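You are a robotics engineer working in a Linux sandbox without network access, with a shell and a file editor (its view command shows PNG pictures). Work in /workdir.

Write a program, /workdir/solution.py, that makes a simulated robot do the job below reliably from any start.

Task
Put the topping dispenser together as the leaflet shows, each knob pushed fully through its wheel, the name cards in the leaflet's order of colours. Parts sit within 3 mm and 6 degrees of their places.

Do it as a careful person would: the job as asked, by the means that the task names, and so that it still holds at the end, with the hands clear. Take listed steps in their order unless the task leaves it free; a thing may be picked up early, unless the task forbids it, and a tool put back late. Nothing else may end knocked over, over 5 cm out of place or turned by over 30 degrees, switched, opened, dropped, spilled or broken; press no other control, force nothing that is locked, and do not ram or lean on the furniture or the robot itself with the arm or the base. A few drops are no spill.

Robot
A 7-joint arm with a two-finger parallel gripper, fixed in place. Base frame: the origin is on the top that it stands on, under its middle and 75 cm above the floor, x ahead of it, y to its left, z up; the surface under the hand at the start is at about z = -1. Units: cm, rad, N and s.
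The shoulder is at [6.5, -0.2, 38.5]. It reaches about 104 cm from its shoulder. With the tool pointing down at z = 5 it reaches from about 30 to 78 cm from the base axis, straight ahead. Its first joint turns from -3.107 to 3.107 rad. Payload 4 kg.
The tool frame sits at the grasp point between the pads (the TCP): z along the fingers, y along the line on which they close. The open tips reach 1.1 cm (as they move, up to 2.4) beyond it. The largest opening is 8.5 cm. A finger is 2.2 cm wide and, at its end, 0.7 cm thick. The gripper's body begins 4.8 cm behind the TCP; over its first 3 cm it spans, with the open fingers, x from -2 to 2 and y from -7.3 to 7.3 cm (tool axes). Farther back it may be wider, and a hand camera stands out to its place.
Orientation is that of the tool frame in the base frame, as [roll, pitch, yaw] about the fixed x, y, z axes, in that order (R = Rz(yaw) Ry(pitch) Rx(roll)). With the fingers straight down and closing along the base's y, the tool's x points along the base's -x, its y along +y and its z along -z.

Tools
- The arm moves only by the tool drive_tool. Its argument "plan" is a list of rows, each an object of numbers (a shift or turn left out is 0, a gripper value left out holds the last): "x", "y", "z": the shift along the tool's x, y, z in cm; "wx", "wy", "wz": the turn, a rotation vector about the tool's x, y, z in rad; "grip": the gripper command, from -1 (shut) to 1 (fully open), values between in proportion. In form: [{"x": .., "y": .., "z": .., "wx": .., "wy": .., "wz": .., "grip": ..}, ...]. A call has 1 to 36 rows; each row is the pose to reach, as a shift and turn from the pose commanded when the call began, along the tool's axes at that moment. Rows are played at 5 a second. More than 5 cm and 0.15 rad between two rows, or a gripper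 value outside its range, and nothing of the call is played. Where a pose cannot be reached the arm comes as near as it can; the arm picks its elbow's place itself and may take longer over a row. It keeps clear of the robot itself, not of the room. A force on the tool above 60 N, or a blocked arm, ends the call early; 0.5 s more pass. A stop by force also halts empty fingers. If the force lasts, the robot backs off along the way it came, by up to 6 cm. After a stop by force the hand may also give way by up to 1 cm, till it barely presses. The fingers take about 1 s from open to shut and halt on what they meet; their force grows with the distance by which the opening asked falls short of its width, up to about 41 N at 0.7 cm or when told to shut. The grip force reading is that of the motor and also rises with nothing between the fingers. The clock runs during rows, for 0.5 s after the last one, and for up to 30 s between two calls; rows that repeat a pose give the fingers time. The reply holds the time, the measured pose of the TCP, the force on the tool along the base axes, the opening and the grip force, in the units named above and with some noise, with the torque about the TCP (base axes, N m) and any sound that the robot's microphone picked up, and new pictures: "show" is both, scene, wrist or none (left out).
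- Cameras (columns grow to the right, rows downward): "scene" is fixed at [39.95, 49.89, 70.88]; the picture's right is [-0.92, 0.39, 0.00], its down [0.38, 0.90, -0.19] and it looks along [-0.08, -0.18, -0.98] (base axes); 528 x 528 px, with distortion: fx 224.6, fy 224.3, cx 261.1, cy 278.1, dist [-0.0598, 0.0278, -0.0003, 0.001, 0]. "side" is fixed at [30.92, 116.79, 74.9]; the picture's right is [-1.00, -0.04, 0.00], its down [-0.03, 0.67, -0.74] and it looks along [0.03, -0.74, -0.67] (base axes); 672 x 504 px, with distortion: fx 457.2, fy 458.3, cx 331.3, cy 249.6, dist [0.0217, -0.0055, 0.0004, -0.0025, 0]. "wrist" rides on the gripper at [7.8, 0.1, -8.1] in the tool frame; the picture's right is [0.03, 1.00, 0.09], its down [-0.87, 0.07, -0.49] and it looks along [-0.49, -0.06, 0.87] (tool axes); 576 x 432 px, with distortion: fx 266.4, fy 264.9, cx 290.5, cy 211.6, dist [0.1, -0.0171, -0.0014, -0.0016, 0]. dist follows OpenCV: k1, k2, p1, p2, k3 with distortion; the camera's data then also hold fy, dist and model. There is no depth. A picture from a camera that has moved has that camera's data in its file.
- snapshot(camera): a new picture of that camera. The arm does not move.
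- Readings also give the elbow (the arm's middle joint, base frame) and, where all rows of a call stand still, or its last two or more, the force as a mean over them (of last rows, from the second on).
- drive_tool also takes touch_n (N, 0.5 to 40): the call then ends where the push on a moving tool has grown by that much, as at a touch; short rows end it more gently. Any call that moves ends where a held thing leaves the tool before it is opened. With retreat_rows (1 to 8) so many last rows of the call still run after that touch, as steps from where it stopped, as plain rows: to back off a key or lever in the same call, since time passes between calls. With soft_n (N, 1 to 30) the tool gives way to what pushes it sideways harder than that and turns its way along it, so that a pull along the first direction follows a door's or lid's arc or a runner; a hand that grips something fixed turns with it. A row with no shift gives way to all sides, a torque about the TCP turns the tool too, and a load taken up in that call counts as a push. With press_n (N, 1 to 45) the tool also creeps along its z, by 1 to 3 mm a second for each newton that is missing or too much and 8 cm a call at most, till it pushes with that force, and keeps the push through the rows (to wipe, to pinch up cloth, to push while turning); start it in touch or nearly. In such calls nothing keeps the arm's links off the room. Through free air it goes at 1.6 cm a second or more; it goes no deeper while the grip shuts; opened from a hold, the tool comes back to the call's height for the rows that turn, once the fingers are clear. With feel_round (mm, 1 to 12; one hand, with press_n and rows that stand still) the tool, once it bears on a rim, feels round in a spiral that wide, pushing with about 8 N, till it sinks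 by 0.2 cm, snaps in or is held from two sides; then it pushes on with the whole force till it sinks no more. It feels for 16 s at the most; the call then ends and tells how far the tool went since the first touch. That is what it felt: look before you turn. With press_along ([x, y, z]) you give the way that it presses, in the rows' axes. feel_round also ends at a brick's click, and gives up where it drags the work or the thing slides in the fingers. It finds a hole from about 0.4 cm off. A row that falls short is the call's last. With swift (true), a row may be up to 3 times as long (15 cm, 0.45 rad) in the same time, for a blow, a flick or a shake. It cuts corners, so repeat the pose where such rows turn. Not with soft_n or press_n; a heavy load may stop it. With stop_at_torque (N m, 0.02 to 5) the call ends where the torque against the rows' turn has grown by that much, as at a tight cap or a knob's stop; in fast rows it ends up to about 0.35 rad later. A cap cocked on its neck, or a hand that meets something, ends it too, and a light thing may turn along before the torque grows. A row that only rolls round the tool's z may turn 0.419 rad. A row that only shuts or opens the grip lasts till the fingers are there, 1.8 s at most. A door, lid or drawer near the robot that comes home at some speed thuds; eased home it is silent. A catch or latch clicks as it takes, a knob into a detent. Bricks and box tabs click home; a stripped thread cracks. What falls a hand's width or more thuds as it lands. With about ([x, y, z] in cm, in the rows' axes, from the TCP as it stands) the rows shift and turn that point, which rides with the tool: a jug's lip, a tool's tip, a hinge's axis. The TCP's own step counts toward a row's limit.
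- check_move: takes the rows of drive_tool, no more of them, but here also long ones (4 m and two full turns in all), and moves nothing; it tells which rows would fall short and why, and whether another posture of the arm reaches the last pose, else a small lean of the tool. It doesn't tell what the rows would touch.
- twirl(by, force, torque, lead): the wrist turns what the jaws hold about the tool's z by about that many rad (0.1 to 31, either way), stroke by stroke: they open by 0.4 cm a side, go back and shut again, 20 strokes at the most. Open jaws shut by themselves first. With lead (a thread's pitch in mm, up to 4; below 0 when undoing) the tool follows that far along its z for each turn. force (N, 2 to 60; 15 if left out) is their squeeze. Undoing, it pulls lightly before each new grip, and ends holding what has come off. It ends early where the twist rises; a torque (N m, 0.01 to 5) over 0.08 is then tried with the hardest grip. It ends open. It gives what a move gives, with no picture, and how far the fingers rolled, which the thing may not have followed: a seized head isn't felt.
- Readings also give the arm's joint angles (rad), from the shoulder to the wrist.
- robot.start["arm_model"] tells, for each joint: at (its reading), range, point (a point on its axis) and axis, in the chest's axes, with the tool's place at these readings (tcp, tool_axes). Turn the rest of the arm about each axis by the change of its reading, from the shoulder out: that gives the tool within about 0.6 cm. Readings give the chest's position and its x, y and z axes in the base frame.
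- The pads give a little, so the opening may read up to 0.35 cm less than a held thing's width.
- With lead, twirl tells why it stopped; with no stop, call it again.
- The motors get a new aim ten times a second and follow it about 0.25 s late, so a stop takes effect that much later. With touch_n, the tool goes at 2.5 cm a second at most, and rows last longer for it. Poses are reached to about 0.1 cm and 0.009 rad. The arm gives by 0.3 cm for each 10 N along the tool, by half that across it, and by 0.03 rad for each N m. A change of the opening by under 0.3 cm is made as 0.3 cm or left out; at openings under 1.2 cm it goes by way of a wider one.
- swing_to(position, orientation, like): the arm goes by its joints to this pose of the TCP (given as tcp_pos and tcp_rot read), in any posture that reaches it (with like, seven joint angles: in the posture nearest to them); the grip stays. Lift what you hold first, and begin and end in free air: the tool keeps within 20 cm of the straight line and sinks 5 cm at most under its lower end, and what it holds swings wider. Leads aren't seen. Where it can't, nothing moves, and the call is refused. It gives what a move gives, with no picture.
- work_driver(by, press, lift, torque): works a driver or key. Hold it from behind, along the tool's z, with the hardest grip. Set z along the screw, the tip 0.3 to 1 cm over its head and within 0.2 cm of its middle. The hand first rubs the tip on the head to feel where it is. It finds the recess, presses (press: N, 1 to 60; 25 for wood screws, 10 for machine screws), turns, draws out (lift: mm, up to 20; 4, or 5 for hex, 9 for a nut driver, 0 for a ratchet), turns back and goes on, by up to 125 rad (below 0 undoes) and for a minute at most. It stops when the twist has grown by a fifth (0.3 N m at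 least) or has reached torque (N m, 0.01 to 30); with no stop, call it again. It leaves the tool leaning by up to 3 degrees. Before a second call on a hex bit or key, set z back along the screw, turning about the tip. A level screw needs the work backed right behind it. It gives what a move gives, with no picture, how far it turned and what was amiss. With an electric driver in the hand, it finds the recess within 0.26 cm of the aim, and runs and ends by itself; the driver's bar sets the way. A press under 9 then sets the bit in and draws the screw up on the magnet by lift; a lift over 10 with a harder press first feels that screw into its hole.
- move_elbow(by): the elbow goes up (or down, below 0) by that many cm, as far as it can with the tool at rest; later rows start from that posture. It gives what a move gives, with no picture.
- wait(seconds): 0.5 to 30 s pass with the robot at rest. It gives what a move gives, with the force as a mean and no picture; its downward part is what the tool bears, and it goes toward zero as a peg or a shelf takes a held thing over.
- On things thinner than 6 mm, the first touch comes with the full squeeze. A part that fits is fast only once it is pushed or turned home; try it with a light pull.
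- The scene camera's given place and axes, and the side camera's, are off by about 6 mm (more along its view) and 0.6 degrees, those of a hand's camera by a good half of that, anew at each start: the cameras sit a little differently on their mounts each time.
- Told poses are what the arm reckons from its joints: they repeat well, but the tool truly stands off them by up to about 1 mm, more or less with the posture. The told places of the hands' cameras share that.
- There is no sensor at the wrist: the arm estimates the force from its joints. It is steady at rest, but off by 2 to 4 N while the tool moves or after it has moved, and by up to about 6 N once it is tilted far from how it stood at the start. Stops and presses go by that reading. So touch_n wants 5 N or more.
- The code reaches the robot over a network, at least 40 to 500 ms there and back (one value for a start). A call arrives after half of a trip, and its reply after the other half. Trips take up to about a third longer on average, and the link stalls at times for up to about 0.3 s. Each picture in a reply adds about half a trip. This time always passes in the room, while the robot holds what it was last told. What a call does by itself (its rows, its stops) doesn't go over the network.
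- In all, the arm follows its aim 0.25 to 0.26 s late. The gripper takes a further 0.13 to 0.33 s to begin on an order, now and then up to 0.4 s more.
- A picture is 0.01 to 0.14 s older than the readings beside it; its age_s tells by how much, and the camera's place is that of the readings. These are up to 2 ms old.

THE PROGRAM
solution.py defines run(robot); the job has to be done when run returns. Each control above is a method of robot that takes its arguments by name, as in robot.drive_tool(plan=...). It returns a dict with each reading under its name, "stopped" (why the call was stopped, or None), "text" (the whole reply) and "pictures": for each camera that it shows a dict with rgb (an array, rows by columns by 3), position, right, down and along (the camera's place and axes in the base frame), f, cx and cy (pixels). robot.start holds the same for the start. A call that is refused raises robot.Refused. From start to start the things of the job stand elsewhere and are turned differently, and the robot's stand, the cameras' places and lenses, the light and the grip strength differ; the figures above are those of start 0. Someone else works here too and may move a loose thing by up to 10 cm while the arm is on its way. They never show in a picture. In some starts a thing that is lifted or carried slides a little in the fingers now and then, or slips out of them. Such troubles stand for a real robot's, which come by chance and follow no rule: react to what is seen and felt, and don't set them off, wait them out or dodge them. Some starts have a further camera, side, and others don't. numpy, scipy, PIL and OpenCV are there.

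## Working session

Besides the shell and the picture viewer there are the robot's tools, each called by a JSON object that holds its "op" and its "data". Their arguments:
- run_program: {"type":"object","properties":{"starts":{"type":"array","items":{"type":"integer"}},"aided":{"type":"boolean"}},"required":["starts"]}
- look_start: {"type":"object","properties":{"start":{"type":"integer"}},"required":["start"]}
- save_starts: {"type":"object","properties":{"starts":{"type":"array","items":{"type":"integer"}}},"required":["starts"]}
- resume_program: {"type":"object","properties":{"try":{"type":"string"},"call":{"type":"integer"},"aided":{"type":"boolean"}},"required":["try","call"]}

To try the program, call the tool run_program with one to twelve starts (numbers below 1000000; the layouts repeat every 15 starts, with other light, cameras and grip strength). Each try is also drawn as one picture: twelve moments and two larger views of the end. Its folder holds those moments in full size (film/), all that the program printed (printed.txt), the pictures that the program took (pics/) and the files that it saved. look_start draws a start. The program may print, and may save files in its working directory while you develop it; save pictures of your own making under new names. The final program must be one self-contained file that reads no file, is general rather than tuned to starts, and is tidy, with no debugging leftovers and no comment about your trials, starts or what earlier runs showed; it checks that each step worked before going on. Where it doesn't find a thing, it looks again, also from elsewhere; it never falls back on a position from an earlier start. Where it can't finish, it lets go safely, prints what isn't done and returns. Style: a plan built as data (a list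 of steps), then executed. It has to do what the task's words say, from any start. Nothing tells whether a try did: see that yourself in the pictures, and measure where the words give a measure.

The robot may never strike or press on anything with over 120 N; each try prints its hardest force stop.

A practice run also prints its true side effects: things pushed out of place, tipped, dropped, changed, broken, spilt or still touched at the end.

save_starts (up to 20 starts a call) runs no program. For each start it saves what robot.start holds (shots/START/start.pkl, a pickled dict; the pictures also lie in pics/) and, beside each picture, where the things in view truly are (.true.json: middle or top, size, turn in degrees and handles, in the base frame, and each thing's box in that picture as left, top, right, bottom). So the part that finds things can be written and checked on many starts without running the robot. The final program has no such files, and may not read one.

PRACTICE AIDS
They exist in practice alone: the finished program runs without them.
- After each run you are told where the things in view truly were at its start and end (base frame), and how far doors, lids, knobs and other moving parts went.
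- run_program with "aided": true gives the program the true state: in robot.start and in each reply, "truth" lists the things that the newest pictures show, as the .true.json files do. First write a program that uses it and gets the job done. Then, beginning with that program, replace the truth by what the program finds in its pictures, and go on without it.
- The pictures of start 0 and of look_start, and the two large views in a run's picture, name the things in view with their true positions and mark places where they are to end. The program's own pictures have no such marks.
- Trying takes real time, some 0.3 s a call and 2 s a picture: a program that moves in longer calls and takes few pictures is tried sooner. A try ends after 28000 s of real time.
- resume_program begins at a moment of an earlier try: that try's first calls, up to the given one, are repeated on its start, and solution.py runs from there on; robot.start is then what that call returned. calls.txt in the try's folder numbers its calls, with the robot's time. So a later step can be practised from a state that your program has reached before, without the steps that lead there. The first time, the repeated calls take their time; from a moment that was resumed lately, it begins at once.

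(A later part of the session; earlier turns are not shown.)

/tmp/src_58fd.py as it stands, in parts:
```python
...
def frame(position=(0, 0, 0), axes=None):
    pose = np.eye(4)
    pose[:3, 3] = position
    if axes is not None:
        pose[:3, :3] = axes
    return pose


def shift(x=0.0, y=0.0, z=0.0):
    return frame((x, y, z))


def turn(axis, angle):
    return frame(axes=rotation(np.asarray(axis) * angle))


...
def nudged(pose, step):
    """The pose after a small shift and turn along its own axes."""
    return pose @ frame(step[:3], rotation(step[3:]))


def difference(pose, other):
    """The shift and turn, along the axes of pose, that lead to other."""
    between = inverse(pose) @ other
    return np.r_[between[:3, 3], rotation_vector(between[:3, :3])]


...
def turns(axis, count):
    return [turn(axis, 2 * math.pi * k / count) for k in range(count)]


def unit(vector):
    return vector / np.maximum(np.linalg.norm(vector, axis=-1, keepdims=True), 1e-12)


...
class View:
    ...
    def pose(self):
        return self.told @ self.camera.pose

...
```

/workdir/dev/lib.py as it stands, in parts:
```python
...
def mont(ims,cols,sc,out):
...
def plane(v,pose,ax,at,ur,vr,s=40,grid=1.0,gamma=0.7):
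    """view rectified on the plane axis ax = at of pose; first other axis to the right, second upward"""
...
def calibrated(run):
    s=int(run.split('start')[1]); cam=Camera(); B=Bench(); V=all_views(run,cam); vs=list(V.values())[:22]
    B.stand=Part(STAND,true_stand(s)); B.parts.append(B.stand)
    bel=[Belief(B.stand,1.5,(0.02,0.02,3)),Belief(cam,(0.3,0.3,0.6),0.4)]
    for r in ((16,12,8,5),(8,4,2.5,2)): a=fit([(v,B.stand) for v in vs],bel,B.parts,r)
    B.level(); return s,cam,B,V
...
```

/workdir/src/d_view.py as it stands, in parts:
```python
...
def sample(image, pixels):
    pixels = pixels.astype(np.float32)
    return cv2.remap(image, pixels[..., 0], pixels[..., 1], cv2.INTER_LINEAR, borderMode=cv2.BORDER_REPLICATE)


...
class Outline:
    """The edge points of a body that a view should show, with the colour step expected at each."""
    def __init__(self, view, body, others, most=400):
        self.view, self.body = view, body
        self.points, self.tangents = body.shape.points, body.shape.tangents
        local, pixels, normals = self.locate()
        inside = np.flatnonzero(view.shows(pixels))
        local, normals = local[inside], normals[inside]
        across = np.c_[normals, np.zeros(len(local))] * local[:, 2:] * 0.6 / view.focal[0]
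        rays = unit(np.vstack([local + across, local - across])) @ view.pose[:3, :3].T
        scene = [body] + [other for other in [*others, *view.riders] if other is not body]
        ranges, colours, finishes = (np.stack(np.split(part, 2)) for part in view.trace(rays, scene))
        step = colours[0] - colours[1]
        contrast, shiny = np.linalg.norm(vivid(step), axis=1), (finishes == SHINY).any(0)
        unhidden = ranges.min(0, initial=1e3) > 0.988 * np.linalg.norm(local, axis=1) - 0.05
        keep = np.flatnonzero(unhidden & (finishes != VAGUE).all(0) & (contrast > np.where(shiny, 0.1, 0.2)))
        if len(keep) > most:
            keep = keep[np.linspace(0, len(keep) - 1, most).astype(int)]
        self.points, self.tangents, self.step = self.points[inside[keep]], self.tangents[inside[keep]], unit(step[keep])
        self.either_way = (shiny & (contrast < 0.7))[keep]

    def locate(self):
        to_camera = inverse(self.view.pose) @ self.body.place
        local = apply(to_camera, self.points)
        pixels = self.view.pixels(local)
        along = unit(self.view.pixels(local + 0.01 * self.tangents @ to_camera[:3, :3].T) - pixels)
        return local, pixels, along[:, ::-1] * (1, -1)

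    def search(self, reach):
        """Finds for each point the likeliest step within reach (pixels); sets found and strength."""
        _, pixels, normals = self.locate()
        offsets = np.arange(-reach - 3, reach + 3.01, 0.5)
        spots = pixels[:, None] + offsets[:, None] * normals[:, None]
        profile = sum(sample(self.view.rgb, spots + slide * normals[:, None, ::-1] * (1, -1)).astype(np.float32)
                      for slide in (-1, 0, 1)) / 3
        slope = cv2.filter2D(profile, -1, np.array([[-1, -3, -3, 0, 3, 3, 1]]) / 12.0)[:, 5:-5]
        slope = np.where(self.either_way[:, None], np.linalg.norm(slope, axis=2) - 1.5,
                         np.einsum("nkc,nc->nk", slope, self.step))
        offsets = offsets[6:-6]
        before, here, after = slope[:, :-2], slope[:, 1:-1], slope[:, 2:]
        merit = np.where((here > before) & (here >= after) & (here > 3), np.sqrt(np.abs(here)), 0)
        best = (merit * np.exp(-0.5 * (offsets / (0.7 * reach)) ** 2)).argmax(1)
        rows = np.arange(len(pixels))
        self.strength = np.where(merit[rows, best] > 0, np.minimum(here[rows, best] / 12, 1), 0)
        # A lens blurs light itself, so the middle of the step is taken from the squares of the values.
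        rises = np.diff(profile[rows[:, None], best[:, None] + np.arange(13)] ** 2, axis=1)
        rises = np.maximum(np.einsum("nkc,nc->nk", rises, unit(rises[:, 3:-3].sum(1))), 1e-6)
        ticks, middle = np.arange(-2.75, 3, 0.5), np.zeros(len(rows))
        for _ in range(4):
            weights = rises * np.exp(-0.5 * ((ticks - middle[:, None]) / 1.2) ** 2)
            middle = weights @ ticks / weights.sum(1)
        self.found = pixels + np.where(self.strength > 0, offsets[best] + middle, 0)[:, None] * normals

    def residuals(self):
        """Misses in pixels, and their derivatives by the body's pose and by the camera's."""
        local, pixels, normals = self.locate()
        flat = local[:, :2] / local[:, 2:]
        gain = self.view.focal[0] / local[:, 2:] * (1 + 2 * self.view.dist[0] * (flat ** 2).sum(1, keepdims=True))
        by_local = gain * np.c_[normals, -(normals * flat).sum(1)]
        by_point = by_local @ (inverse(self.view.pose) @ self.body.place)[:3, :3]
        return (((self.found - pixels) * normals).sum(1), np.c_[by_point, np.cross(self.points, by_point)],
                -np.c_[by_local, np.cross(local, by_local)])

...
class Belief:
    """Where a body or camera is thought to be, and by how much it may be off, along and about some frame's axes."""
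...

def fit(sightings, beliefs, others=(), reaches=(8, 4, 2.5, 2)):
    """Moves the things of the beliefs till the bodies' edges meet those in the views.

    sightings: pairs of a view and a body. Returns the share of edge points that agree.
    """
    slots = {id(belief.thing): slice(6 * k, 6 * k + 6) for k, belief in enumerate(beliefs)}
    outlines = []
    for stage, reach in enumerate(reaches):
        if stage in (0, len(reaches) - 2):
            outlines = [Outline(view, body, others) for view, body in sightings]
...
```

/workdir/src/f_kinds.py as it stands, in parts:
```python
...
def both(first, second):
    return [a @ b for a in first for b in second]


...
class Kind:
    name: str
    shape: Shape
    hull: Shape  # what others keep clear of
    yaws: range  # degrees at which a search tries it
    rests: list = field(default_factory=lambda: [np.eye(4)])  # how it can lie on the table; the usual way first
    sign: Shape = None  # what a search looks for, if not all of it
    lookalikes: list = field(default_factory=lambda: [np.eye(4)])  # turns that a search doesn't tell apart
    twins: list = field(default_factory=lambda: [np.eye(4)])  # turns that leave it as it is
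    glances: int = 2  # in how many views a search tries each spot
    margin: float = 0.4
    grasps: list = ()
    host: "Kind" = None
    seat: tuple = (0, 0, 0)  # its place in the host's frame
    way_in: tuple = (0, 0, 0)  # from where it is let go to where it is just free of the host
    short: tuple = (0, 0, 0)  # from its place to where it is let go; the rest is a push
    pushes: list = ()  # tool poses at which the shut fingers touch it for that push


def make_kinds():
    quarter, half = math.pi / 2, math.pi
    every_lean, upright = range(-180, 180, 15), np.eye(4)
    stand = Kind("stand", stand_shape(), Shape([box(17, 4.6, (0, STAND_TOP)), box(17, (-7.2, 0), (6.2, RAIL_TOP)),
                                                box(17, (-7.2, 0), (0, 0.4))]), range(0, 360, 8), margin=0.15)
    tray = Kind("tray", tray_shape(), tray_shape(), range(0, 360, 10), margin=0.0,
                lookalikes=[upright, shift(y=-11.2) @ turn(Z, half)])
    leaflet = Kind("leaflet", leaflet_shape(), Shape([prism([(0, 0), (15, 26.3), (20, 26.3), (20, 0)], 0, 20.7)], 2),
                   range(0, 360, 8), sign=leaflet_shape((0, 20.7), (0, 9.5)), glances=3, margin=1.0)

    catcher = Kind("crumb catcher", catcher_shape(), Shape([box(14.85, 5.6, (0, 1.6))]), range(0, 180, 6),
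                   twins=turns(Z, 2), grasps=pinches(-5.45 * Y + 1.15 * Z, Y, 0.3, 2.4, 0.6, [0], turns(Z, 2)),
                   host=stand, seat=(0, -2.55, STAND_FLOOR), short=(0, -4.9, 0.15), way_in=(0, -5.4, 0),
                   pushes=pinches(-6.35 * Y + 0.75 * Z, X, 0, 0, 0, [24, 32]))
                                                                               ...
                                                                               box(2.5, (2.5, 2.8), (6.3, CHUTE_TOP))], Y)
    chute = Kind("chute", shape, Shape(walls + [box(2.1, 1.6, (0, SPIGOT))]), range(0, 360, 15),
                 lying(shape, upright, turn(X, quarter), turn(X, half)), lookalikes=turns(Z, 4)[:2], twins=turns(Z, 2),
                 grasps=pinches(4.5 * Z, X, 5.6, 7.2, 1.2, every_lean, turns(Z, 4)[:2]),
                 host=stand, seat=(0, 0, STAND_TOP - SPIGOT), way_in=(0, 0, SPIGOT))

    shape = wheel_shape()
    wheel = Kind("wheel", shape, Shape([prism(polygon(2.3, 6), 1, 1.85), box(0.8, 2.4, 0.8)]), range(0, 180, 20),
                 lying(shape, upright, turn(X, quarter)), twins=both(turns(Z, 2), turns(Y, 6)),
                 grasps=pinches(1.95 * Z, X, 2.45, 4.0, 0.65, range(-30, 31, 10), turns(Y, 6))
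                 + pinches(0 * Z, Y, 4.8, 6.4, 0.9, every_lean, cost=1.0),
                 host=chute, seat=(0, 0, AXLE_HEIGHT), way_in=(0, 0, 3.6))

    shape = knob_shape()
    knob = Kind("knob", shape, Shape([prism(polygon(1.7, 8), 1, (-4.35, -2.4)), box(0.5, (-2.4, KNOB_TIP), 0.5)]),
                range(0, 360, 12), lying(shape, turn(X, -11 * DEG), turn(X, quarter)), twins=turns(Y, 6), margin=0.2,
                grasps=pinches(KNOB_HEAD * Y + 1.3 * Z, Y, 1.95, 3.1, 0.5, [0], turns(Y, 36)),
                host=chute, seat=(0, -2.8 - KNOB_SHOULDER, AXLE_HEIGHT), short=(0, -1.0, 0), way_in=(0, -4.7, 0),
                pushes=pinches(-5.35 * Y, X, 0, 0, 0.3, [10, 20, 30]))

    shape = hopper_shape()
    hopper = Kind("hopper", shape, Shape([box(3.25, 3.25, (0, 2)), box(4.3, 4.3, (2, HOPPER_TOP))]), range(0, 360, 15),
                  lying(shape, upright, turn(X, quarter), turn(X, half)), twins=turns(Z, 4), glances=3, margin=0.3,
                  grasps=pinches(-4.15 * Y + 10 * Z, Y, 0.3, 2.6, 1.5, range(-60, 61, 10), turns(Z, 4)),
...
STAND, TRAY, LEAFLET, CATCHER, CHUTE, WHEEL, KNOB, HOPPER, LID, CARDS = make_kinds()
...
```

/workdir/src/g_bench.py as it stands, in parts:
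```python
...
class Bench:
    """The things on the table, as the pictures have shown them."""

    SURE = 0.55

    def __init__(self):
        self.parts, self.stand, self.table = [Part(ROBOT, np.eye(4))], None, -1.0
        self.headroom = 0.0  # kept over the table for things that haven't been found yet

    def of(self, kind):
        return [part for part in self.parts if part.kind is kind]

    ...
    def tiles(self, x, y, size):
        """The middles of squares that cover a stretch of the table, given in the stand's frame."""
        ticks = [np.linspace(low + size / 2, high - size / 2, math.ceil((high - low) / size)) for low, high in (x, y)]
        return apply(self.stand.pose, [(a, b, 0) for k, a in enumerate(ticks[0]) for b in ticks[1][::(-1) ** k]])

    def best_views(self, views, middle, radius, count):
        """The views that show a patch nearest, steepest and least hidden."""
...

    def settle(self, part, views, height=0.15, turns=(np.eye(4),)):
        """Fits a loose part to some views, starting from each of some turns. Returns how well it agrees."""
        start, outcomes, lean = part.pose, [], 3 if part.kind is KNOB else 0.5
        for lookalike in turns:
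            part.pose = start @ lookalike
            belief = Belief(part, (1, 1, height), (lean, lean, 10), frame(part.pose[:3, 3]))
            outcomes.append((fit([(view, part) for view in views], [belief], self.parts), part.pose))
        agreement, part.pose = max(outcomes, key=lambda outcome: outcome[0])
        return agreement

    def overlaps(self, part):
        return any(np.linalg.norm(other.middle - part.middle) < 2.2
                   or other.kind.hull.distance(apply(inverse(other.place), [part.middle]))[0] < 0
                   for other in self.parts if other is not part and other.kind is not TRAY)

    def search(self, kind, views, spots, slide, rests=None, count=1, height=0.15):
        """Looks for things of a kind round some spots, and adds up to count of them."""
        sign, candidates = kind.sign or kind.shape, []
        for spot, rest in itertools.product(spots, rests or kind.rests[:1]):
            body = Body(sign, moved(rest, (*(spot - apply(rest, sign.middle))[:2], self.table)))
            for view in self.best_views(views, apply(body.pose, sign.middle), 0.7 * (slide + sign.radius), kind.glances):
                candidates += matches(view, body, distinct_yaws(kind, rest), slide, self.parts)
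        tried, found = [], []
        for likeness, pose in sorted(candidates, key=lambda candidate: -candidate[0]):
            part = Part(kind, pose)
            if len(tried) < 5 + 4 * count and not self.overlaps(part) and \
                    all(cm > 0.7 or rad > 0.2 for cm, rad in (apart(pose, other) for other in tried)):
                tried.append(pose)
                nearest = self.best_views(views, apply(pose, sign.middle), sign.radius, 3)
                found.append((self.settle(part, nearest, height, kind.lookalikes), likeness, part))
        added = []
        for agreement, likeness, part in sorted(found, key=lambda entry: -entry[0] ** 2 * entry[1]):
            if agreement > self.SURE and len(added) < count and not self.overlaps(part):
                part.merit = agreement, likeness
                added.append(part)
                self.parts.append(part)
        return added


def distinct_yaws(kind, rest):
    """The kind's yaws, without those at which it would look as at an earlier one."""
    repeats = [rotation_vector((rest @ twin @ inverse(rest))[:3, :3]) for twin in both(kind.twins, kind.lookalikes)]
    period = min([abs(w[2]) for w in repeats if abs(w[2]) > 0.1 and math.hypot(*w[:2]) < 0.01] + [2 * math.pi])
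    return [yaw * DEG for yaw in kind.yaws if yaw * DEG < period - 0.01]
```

```bash
cd /workdir; python - <<'E'
p='src/d_view.py'; s=open(p).read()
a=s.index('    def search(self, reach)'); b=s.index('    def residuals')
s=s[:a]+'''    def profiles(self, reach):
        """The colours across each point, every half pixel, and how well they step as expected."""
        _, pixels, normals = self.locate()
        spots = pixels[:, None] + np.arange(-reach - 3, reach + 3.01, 0.5)[:, None] * normals[:, None]
        colours = sum(sample(self.view.rgb, spots + slide * normals[:, None, ::-1] * (1, -1)).astype(np.float32)
                      for slide in (-1, 0, 1)) / 3
        slope = cv2.filter2D(colours, -1, np.array([[-1, -3, -3, 0, 3, 3, 1]]) / 12.0)[:, 5:-5]
        slope = np.where(self.either_way[:, None], np.linalg.norm(slope, axis=2) - 1.5,
                         np.einsum("nkc,nc->nk", slope, self.step))
        before, here, after = slope[:, :-2], slope[:, 1:-1], slope[:, 2:]
        return colours, np.where((here > before) & (here >= after) & (here > 3), here, 0)

    def search(self, reach):
        """Finds for each point the likeliest step within reach (pixels); sets found and strength."""
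        _, pixels, normals = self.locate()
        colours, steps = self.profiles(reach)
        rows, offsets = np.arange(len(pixels)), np.arange(-reach, reach + 0.01, 0.5)
        best = (np.sqrt(steps) * np.exp(-0.5 * (offsets / (0.7 * reach)) ** 2)).argmax(1)
        self.strength = np.minimum(steps[rows, best] / 12, 1)
        # A lens blurs light itself, so the middle of a step is taken from the squares of the values.
        rises = np.diff(colours[rows[:, None], best[:, None] + np.arange(13)] ** 2, axis=1)
        rises = np.maximum(np.einsum("nkc,nc->nk", rises, unit(rises[:, 3:-3].sum(1))), 1e-6)
        ticks, middle = np.arange(-2.75, 3, 0.5), np.zeros(len(rows))
        for _ in range(4):
            weights = rises * np.exp(-0.5 * ((ticks - middle[:, None]) / 1.2) ** 2)
            middle = weights @ ticks / weights.sum(1)
        self.found = pixels + np.where(self.strength > 0, offsets[best] + middle, 0)[:, None] * normals

'''+s[b:]
s=s.replace("        self.either_way = (shiny & (contrast < 0.7))[keep]","        self.either_way = (shiny & (contrast < 0.7) | (finishes.sum(0) == CLEAR + NOTHING) & (finishes.min(0) == NOTHING))[keep]")
s=s.replace('''def fit(sightings''','''DRAWS = np.vstack([np.zeros(6), np.random.default_rng(0).normal(size=(1500, 6))])


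def seek(views, belief, others, reach=14):
    """Moves a body to the best of many poses drawn from a belief. Returns the share of edge points that it suits."""
    body, rates, merits = belief.thing, [np.zeros((0, 6))], [np.zeros((0, 4 * reach + 1))]
    for outline in (Outline(view, body, others, 300 // len(views)) for view in views):
        if len(outline.points):
            rates.append(outline.residuals()[1])
            merits.append(np.sqrt(np.minimum(outline.profiles(reach)[1] / 12, 1)))
    spread, best = np.linalg.inv(belief.root), np.zeros(6)
    rates, merits = np.float32(2 * np.vstack(rates) @ spread), np.pad(np.vstack(merits), ((0, 0), (6, 6)))
    for scale, count, slack in ((1.0, 1500, 5), (0.3, 500, 3), (0.1, 200, 3)):
        table = np.float32(np.max([np.roll(merits, k, 1) * (1 - (k / (slack + 1)) ** 2) for k in range(-slack, slack + 1)], 0))
        draws = best + scale * DRAWS[:count]
        columns = np.clip(rates @ np.float32(draws.T) + (2 * reach + 6.5), 0, table.shape[1] - 1).astype(np.int32)
        shares = np.take_along_axis(table, columns, 1).sum(0) / (len(table) + 10)
        best = draws[(shares - 0.004 * (draws ** 2).sum(1)).argmax()]
    body.pose = nudged(body.pose, spread @ best)
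    return shares.max()


def fit(sightings''')
s=s.replace("reaches=(8, 4, 2.5, 2)):\n    \"\"\"Moves the things","reaches=(3, 2.5, 2)):\n    \"\"\"Moves the things")
open(p,'w').write(s)
p='src/g_bench.py'; s=open(p).read()
a=s.index('    def settle'); b=s.index('    def overlaps')
s=s[:a]+'''    def settle(self, part, views, height=0.1, lookalikes=(np.eye(4),)):
        """Fits a loose part to some views, starting from each of some turns. Returns how well it agrees."""
        def belief(cm, degrees):
            return Belief(part, (cm, cm, height), (part.kind.wobble, part.kind.wobble, degrees), frame(part.middle))

        start, guesses, outcomes = part.pose, [], [(0.0, part.pose)]
        for lookalike in lookalikes:
            part.pose = start @ lookalike
            guesses.append((seek(views, belief(0.5, min(30 / part.shape.radius, 10)), self.parts), part.pose))
        for share, part.pose in sorted(guesses, key=lambda guess: -guess[0])[:2]:
            if share > 0.35:
                seek(views, belief(0.25, 15 / part.shape.radius), self.parts, 8)
                outcomes.append((fit([(view, part) for view in views], [belief(0.5, 5)], self.parts), part.pose))
        agreement, part.pose = max(outcomes, key=lambda outcome: outcome[0])
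        return agreement

'''+s[b:]
s=s.replace("count=1, height=0.15):","count=1, height=0.1):").replace("SURE = 0.55","SURE = 0.45")
open(p,'w').write(s)
p='src/f_kinds.py'; s=open(p).read()
s=s.replace("    margin: float = 0.4\n","    wobble: float = 0.3  # degrees by which it may lie off level\n    margin: float = 0.4\n")
s=s.replace("twins=turns(Y, 6), margin=0.2,","twins=turns(Y, 6), wobble=2.5, margin=0.2,")
s=s.replace("range(0, 360, 8), margin=0.15)","range(0, 360, 8),\n                 lookalikes=[shift(k * PITCH) for k in (0, -1, 1)], margin=0.15)")
s=s.replace("twins=both(turns(Z, 2), turns(Y, 6)),","lookalikes=turns(Z, 12)[:6],\n                 twins=both(turns(Z, 2), turns(Y, 6)),")
open(p,'w').write(s)
p='src/g_bench.py'; s=open(p).read()
s=s.replace("for twin in both(kind.twins, kind.lookalikes)]","for twin in kind.twins]")
open(p,'w').write(s)
E
cd dev; (python t2.py 011_start0 011_start1 011_start4 > /tmp/o1 2>&1 &  python t2.py 011_start5 011_start8 011_start9 > /tmp/o2 2>&1; wait); cat /tmp/o1 /tmp/o2
```

```text
Traceback (most recent call last):
  File "/workdir/dev/t2.py", line 11, in <module>
    if B.search(STAND,vs[k-1:k],spots,14,height=0.8): break
       ~~~~~~~~^^^^^^^^^^^^^^^^^^^^^^^^^^^^^^^^^^^^^
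  File "/tmp/src_e590.py", line 957, in search
    found.append((self.settle(part, nearest, height, kind.lookalikes), likeness, part))
                  ~~~~~~~~~~~^^^^^^^^^^^^^^^^^^^^^^^^^^^^^^^^^^^^^^^^
  File "/tmp/src_e590.py", line 930, in settle
    guesses.append((seek(views, belief(0.5, min(30 / part.shape.radius, 10)), self.parts), part.pose))
                    ~~~~^^^^^^^^^^^^^^^^^^^^^^^^^^^^^^^^^^^^^^^^^^^^^^^^^^^^^^^^^^^^^^^^^
  File "/tmp/src_e590.py", line 559, in seek
    rates.append(outline.residuals()[1])
                 ~~~~~~~~~~~~~~~~~^^
  File "/tmp/src_e590.py", line 533, in residuals
    return (((self.found - pixels) * normals).sum(1), np.c_[by_point, np.cross(self.points, by_point)],
              ^^^^^^^^^^
AttributeError: 'Outline' object has no attribute 'found'
Traceback (most recent call last):
  File "/workdir/dev/t2.py", line 11, in <module>
    if B.search(STAND,vs[k-1:k],spots,14,height=0.8): break
       ~~~~~~~~^^^^^^^^^^^^^^^^^^^^^^^^^^^^^^^^^^^^^
  File "/tmp/src_e590.py", line 957, in search
    found.append((self.settle(part, nearest, height, kind.lookalikes), likeness, part))
                  ~~~~~~~~~~~^^^^^^^^^^^^^^^^^^^^^^^^^^^^^^^^^^^^^^^^
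  File "/tmp/src_e590.py", line 930, in settle
    guesses.append((seek(views, belief(0.5, min(30 / part.shape.radius, 10)), self.parts), part.pose))
                    ~~~~^^^^^^^^^^^^^^^^^^^^^^^^^^^^^^^^^^^^^^^^^^^^^^^^^^^^^^^^^^^^^^^^^
  File "/tmp/src_e590.py", line 559, in seek
    rates.append(outline.residuals()[1])
                 ~~~~~~~~~~~~~~~~~^^
  File "/tmp/src_e590.py", line 533, in residuals
    return (((self.found - pixels) * normals).sum(1), np.c_[by_point, np.cross(self.points, by_point)],
              ^^^^^^^^^^
AttributeError: 'Outline' object has no attribute 'found'
```

```bash
cd /workdir; python - <<'E'
p='src/d_view.py'; s=open(p).read()
s=s.replace("        self.either_way = (shiny & (contrast < 0.7) | (finishes.sum(0) == CLEAR + NOTHING) & (finishes.min(0) == NOTHING))[keep]",
"""        glassy = (finishes.min(0, initial=VAGUE) == NOTHING) & (finishes.max(0, initial=NOTHING) == CLEAR)
        self.either_way, self.found = (shiny & (contrast < 0.7) | glassy)[keep], pixels[inside[keep]]""")
open(p,'w').write(s)
E
cd dev; (python t2.py 011_start0 011_start1 011_start4 > /tmp/o1 2>&1 &  python t2.py 011_start5 011_start8 011_start9 > /tmp/o2 2>&1; wait); cat /tmp/o1 /tmp/o2 | sed 's/ cal .*//'
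```

```text
0 stand 3 [-0.02  -0.047 -0.454  0.     0.     0.006] [-0.271 -0.081  0.116  0.001  0.002 -0.006] 5.4
   leaflet 6s 0.88/0.85(-3,46,108); 
   tray 7s 0.70/0.54(26,65,108);   crumb catcher 5s 0.89/0.78[0.1 0];   lid 5s 0.92/0.94[0.1 -0] 0.84/0.92[0.1 0] 0.79/0.84(18,9,32);   chute 9s 0.84/0.83[0.1 -0] 0.79/0.84[0.1 1] 0.80/0.78[0.1 -0];   wheel 6s 0.84/0.91[0.1 1] 0.81/0.91[0.1 -0] 0.76/0.85(37,81,87);   hopper 9s 0.73/0.75(29,-11,27) 0.72/0.71[0.1 0] 0.72/0.57[0.1 0];   knob 1s 0.83/0.68(24,73,108) 0.78/0.68[0.1 0] 0.79/0.65[0.1 -0];   orange 0s 0.95/0.82[0.1 1];   purple 0s 0.91/0.53[0.0 0];   teal 0s 0.84/0.43[0.1 0];
1 stand 1 [ 0.029  0.027 -0.202  0.     0.    -0.008] [-0.335  0.128  0.06  -0.007 -0.004  0.004] 2.9
   leaflet 7s 0.94/0.75(5,45,92); 
   tray 7s 0.74/0.53(41,53,81);   crumb catcher 5s 0.89/0.76[0.1 -0];   lid 5s 0.94/0.83[0.1 0] 0.87/0.90[0.1 -0] 0.86/0.90(26,-2,4);   chute 9s 0.82/0.79[0.0 0] 0.85/0.70[0.0 0] 0.86/0.67[0.1 -0];   wheel 7s 0.89/0.91[0.1 0] 0.90/0.90[0.0 0] 0.87/0.91(55,66,118);   hopper 10s 0.73/0.68(23,-17,82) 0.65/0.58[0.0 -0] 0.54/0.64[0.1 -0];   knob 2s 0.85/0.65[0.0 -1] 0.45/0.73(44,57,124);   orange 0s 0.96/0.70[0.1 -0];   purple 0s 0.92/0.57[0.0 -0];   teal 0s 0.85/0.55[0.0 -1];
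4 stand 1 [ 0.012 -0.053 -0.731  0.     0.    -0.002] [ 0.036 -0.281 -0.236 -0.003 -0.003  0.004] 2.6
   leaflet 6s 0.90/0.71(9,54,85); 
   tray 7s 0.67/0.45(39,58,88);   crumb catcher 5s 0.74/0.81[0.1 -0];   lid 5s 0.92/0.83[0.1 -0] 0.88/0.87[0.0 0] 0.86/0.90(21,-4,77);   chute 9s 0.84/0.75[0.0 0] 0.81/0.62[0.1 0] 0.83/0.57[0.0 -0];   wheel 6s 0.91/0.90[0.1 0] 0.84/0.91[0.0 0] 0.84/0.91(56,64,96);   hopper 9s 0.65/0.68(19,-14,68) 0.56/0.63[0.1 0];   knob 1s 0.85/0.72[0.1 -0] 0.82/0.75(42,66,73);   orange 0s 0.95/0.80[0.1 0];   purple 0s 0.94/0.61[0.0 -0];   teal 0s 0.81/0.52[0.0 0];
5 stand 1 [-0.041  0.099 -0.009  0.     0.    -0.008] [0.025 0.004 0.117 0.001 0.001 0.005] 2.8
   leaflet 8s 0.91/0.85(37,29,43); 
   tray 7s 0.67/0.51(64,15,47);   crumb catcher 5s 0.76/0.77[0.2 0];   lid 4s 0.89/0.92[0.0 0] 0.81/0.90[0.1 0] 0.79/0.89(6,-18,59);   chute 9s 0.75/0.73[0.2 -1] 0.79/0.62[0.1 0] 0.70/0.73[0.2 0];   wheel 6s 0.87/0.88(61,29,55) 0.84/0.79[0.2 -0] 0.72/0.92[0.2 -0];   hopper 8s 0.71/0.74[0.2 0] 0.69/0.69(-5,-24,58) 0.60/0.59[0.1 0];   knob 1s 0.54/0.59[0.4 -9];   orange 0s 0.95/0.79[0.1 -0];   purple 0s 0.87/0.64[0.1 -0];   teal 0s 0.78/0.49[0.1 -1];
8 stand 1 [-0.021  0.05   0.144  0.     0.    -0.007] [-0.203  0.007 -0.043 -0.006  0.004 -0.008] 2.1
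   leaflet 5s 0.86/0.79(3,45,87); 
   tray 7s 0.71/0.48(38,57,91);   crumb catcher 5s 0.75/0.76[0.1 0];   lid 5s 0.87/0.88[0.1 0] 0.83/0.91(21,-3,39) 0.82/0.90[0.1 0];   chute 9s 0.81/0.79[0.0 0] 0.80/0.72[0.1 0] 0.77/0.57[0.1 1];   wheel 6s 0.85/0.92[0.1 -0] 0.80/0.93[0.0 0] 0.79/0.58(50,71,91);   hopper 9s 0.66/0.67(23,-17,-5) 0.52/0.62[0.1 -0] 0.57/0.51[0.1 -0];   knob 1s 0.83/0.66[0.0 -0] 0.82/0.67[0.1 1] 0.55/0.60(39,63,100);   orange 0s 0.93/0.74[0.1 0];   purple 0s 0.93/0.62[0.1 -0];   teal 0s 0.79/0.46[0.1 0];
9 stand 1 [ 0.028 -0.007 -0.084  0.     0.     0.003] [ 0.03   0.192 -0.019  0.     0.001 -0.005] 2.2
   leaflet 5s 0.74/0.81(-3,42,102); 
   tray 7s 0.67/0.51(31,57,113);   crumb catcher 5s 0.81/0.73[0.0 0];   lid 5s 0.88/0.83[0.0 0] 0.82/0.94[0.1 -0] 0.72/0.84(24,-5,-0);   chute 8s 0.80/0.78[0.1 0] 0.74/0.80[0.1 0] 0.69/0.78[0.1 -0];   wheel 7s 0.84/0.94[0.1 0] 0.81/0.94(14,62,98) 0.78/0.91[0.0 0];   hopper 9s 0.71/0.77(17,-22,15) 0.65/0.69[0.0 1] 0.66/0.39[0.1 -0];   knob 2s 0.83/0.62[0.0 0] 0.82/0.59(29,63,106) 0.81/0.60[0.1 1];   orange 0s 0.95/0.74[0.1 -0];   purple 0s 0.93/0.47[0.1 0];   teal 0s 0.64/0.39[0.1 0];
```

```bash
cd /workdir; python - <<'E'
p='src/f_kinds.py'; s=open(p).read()
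s=s.replace("twins=turns(Y, 6), wobble=2.5, margin=0.2,","twins=turns(Y, 6),\n                lookalikes=[shift(y=KNOB_HEAD) @ turn(Z, k * 14 * DEG) @ shift(y=-KNOB_HEAD) for k in range(-3, 4)],\n                wobble=2.5, margin=0.2,")
open(p,'w').write(s)
E
cd dev; cat > t10.py <<'E'
from lib import *
ims=[]
for s in (0,1,4,5,8):
  s,cam,B,V=calibrated(f'011_start{s}'); vs=list(V.values())
  L,=B.search(LEAFLET,vs[:-10],B.tiles((-30,66),(-6,44),28),14,height=0.6)
  v=vs[-3]; p0=L.pose; print(B.settle(L,[v]+B.best_views(vs,L.middle,15,2),0.5),difference(p0,L.pose),L.pose[2,3]-B.table)
  ims+= [cv2.resize(v.rgb,None,fx=.7,fy=.7),plane(v,L.pose@LEAFLET_PAGE,2,0,(0,21),(-1,10),s=22,grid=2,gamma=1)]
mont(ims,4,0.9,'a.png')
E
python t10.py
```

```text
0.8877786226939521 [ 0.044 -0.004 -0.022 -0.001 -0.002  0.   ] 0.49382946225733404
0.946218487394958 [-0.023 -0.003  0.095  0.002  0.001 -0.001] 0.5061883213568196
0.9118924013058619 [-0.023  0.025 -0.025 -0.    -0.001 -0.   ] 0.49878063887261
0.9070264566257523 [-0.018  0.015  0.103  0.001 -0.001  0.   ] 0.3729625383760548
0.8467718494415283 [ 0.043  0.003 -0.07   0.002  0.001  0.001] 0.4772934684994066
```

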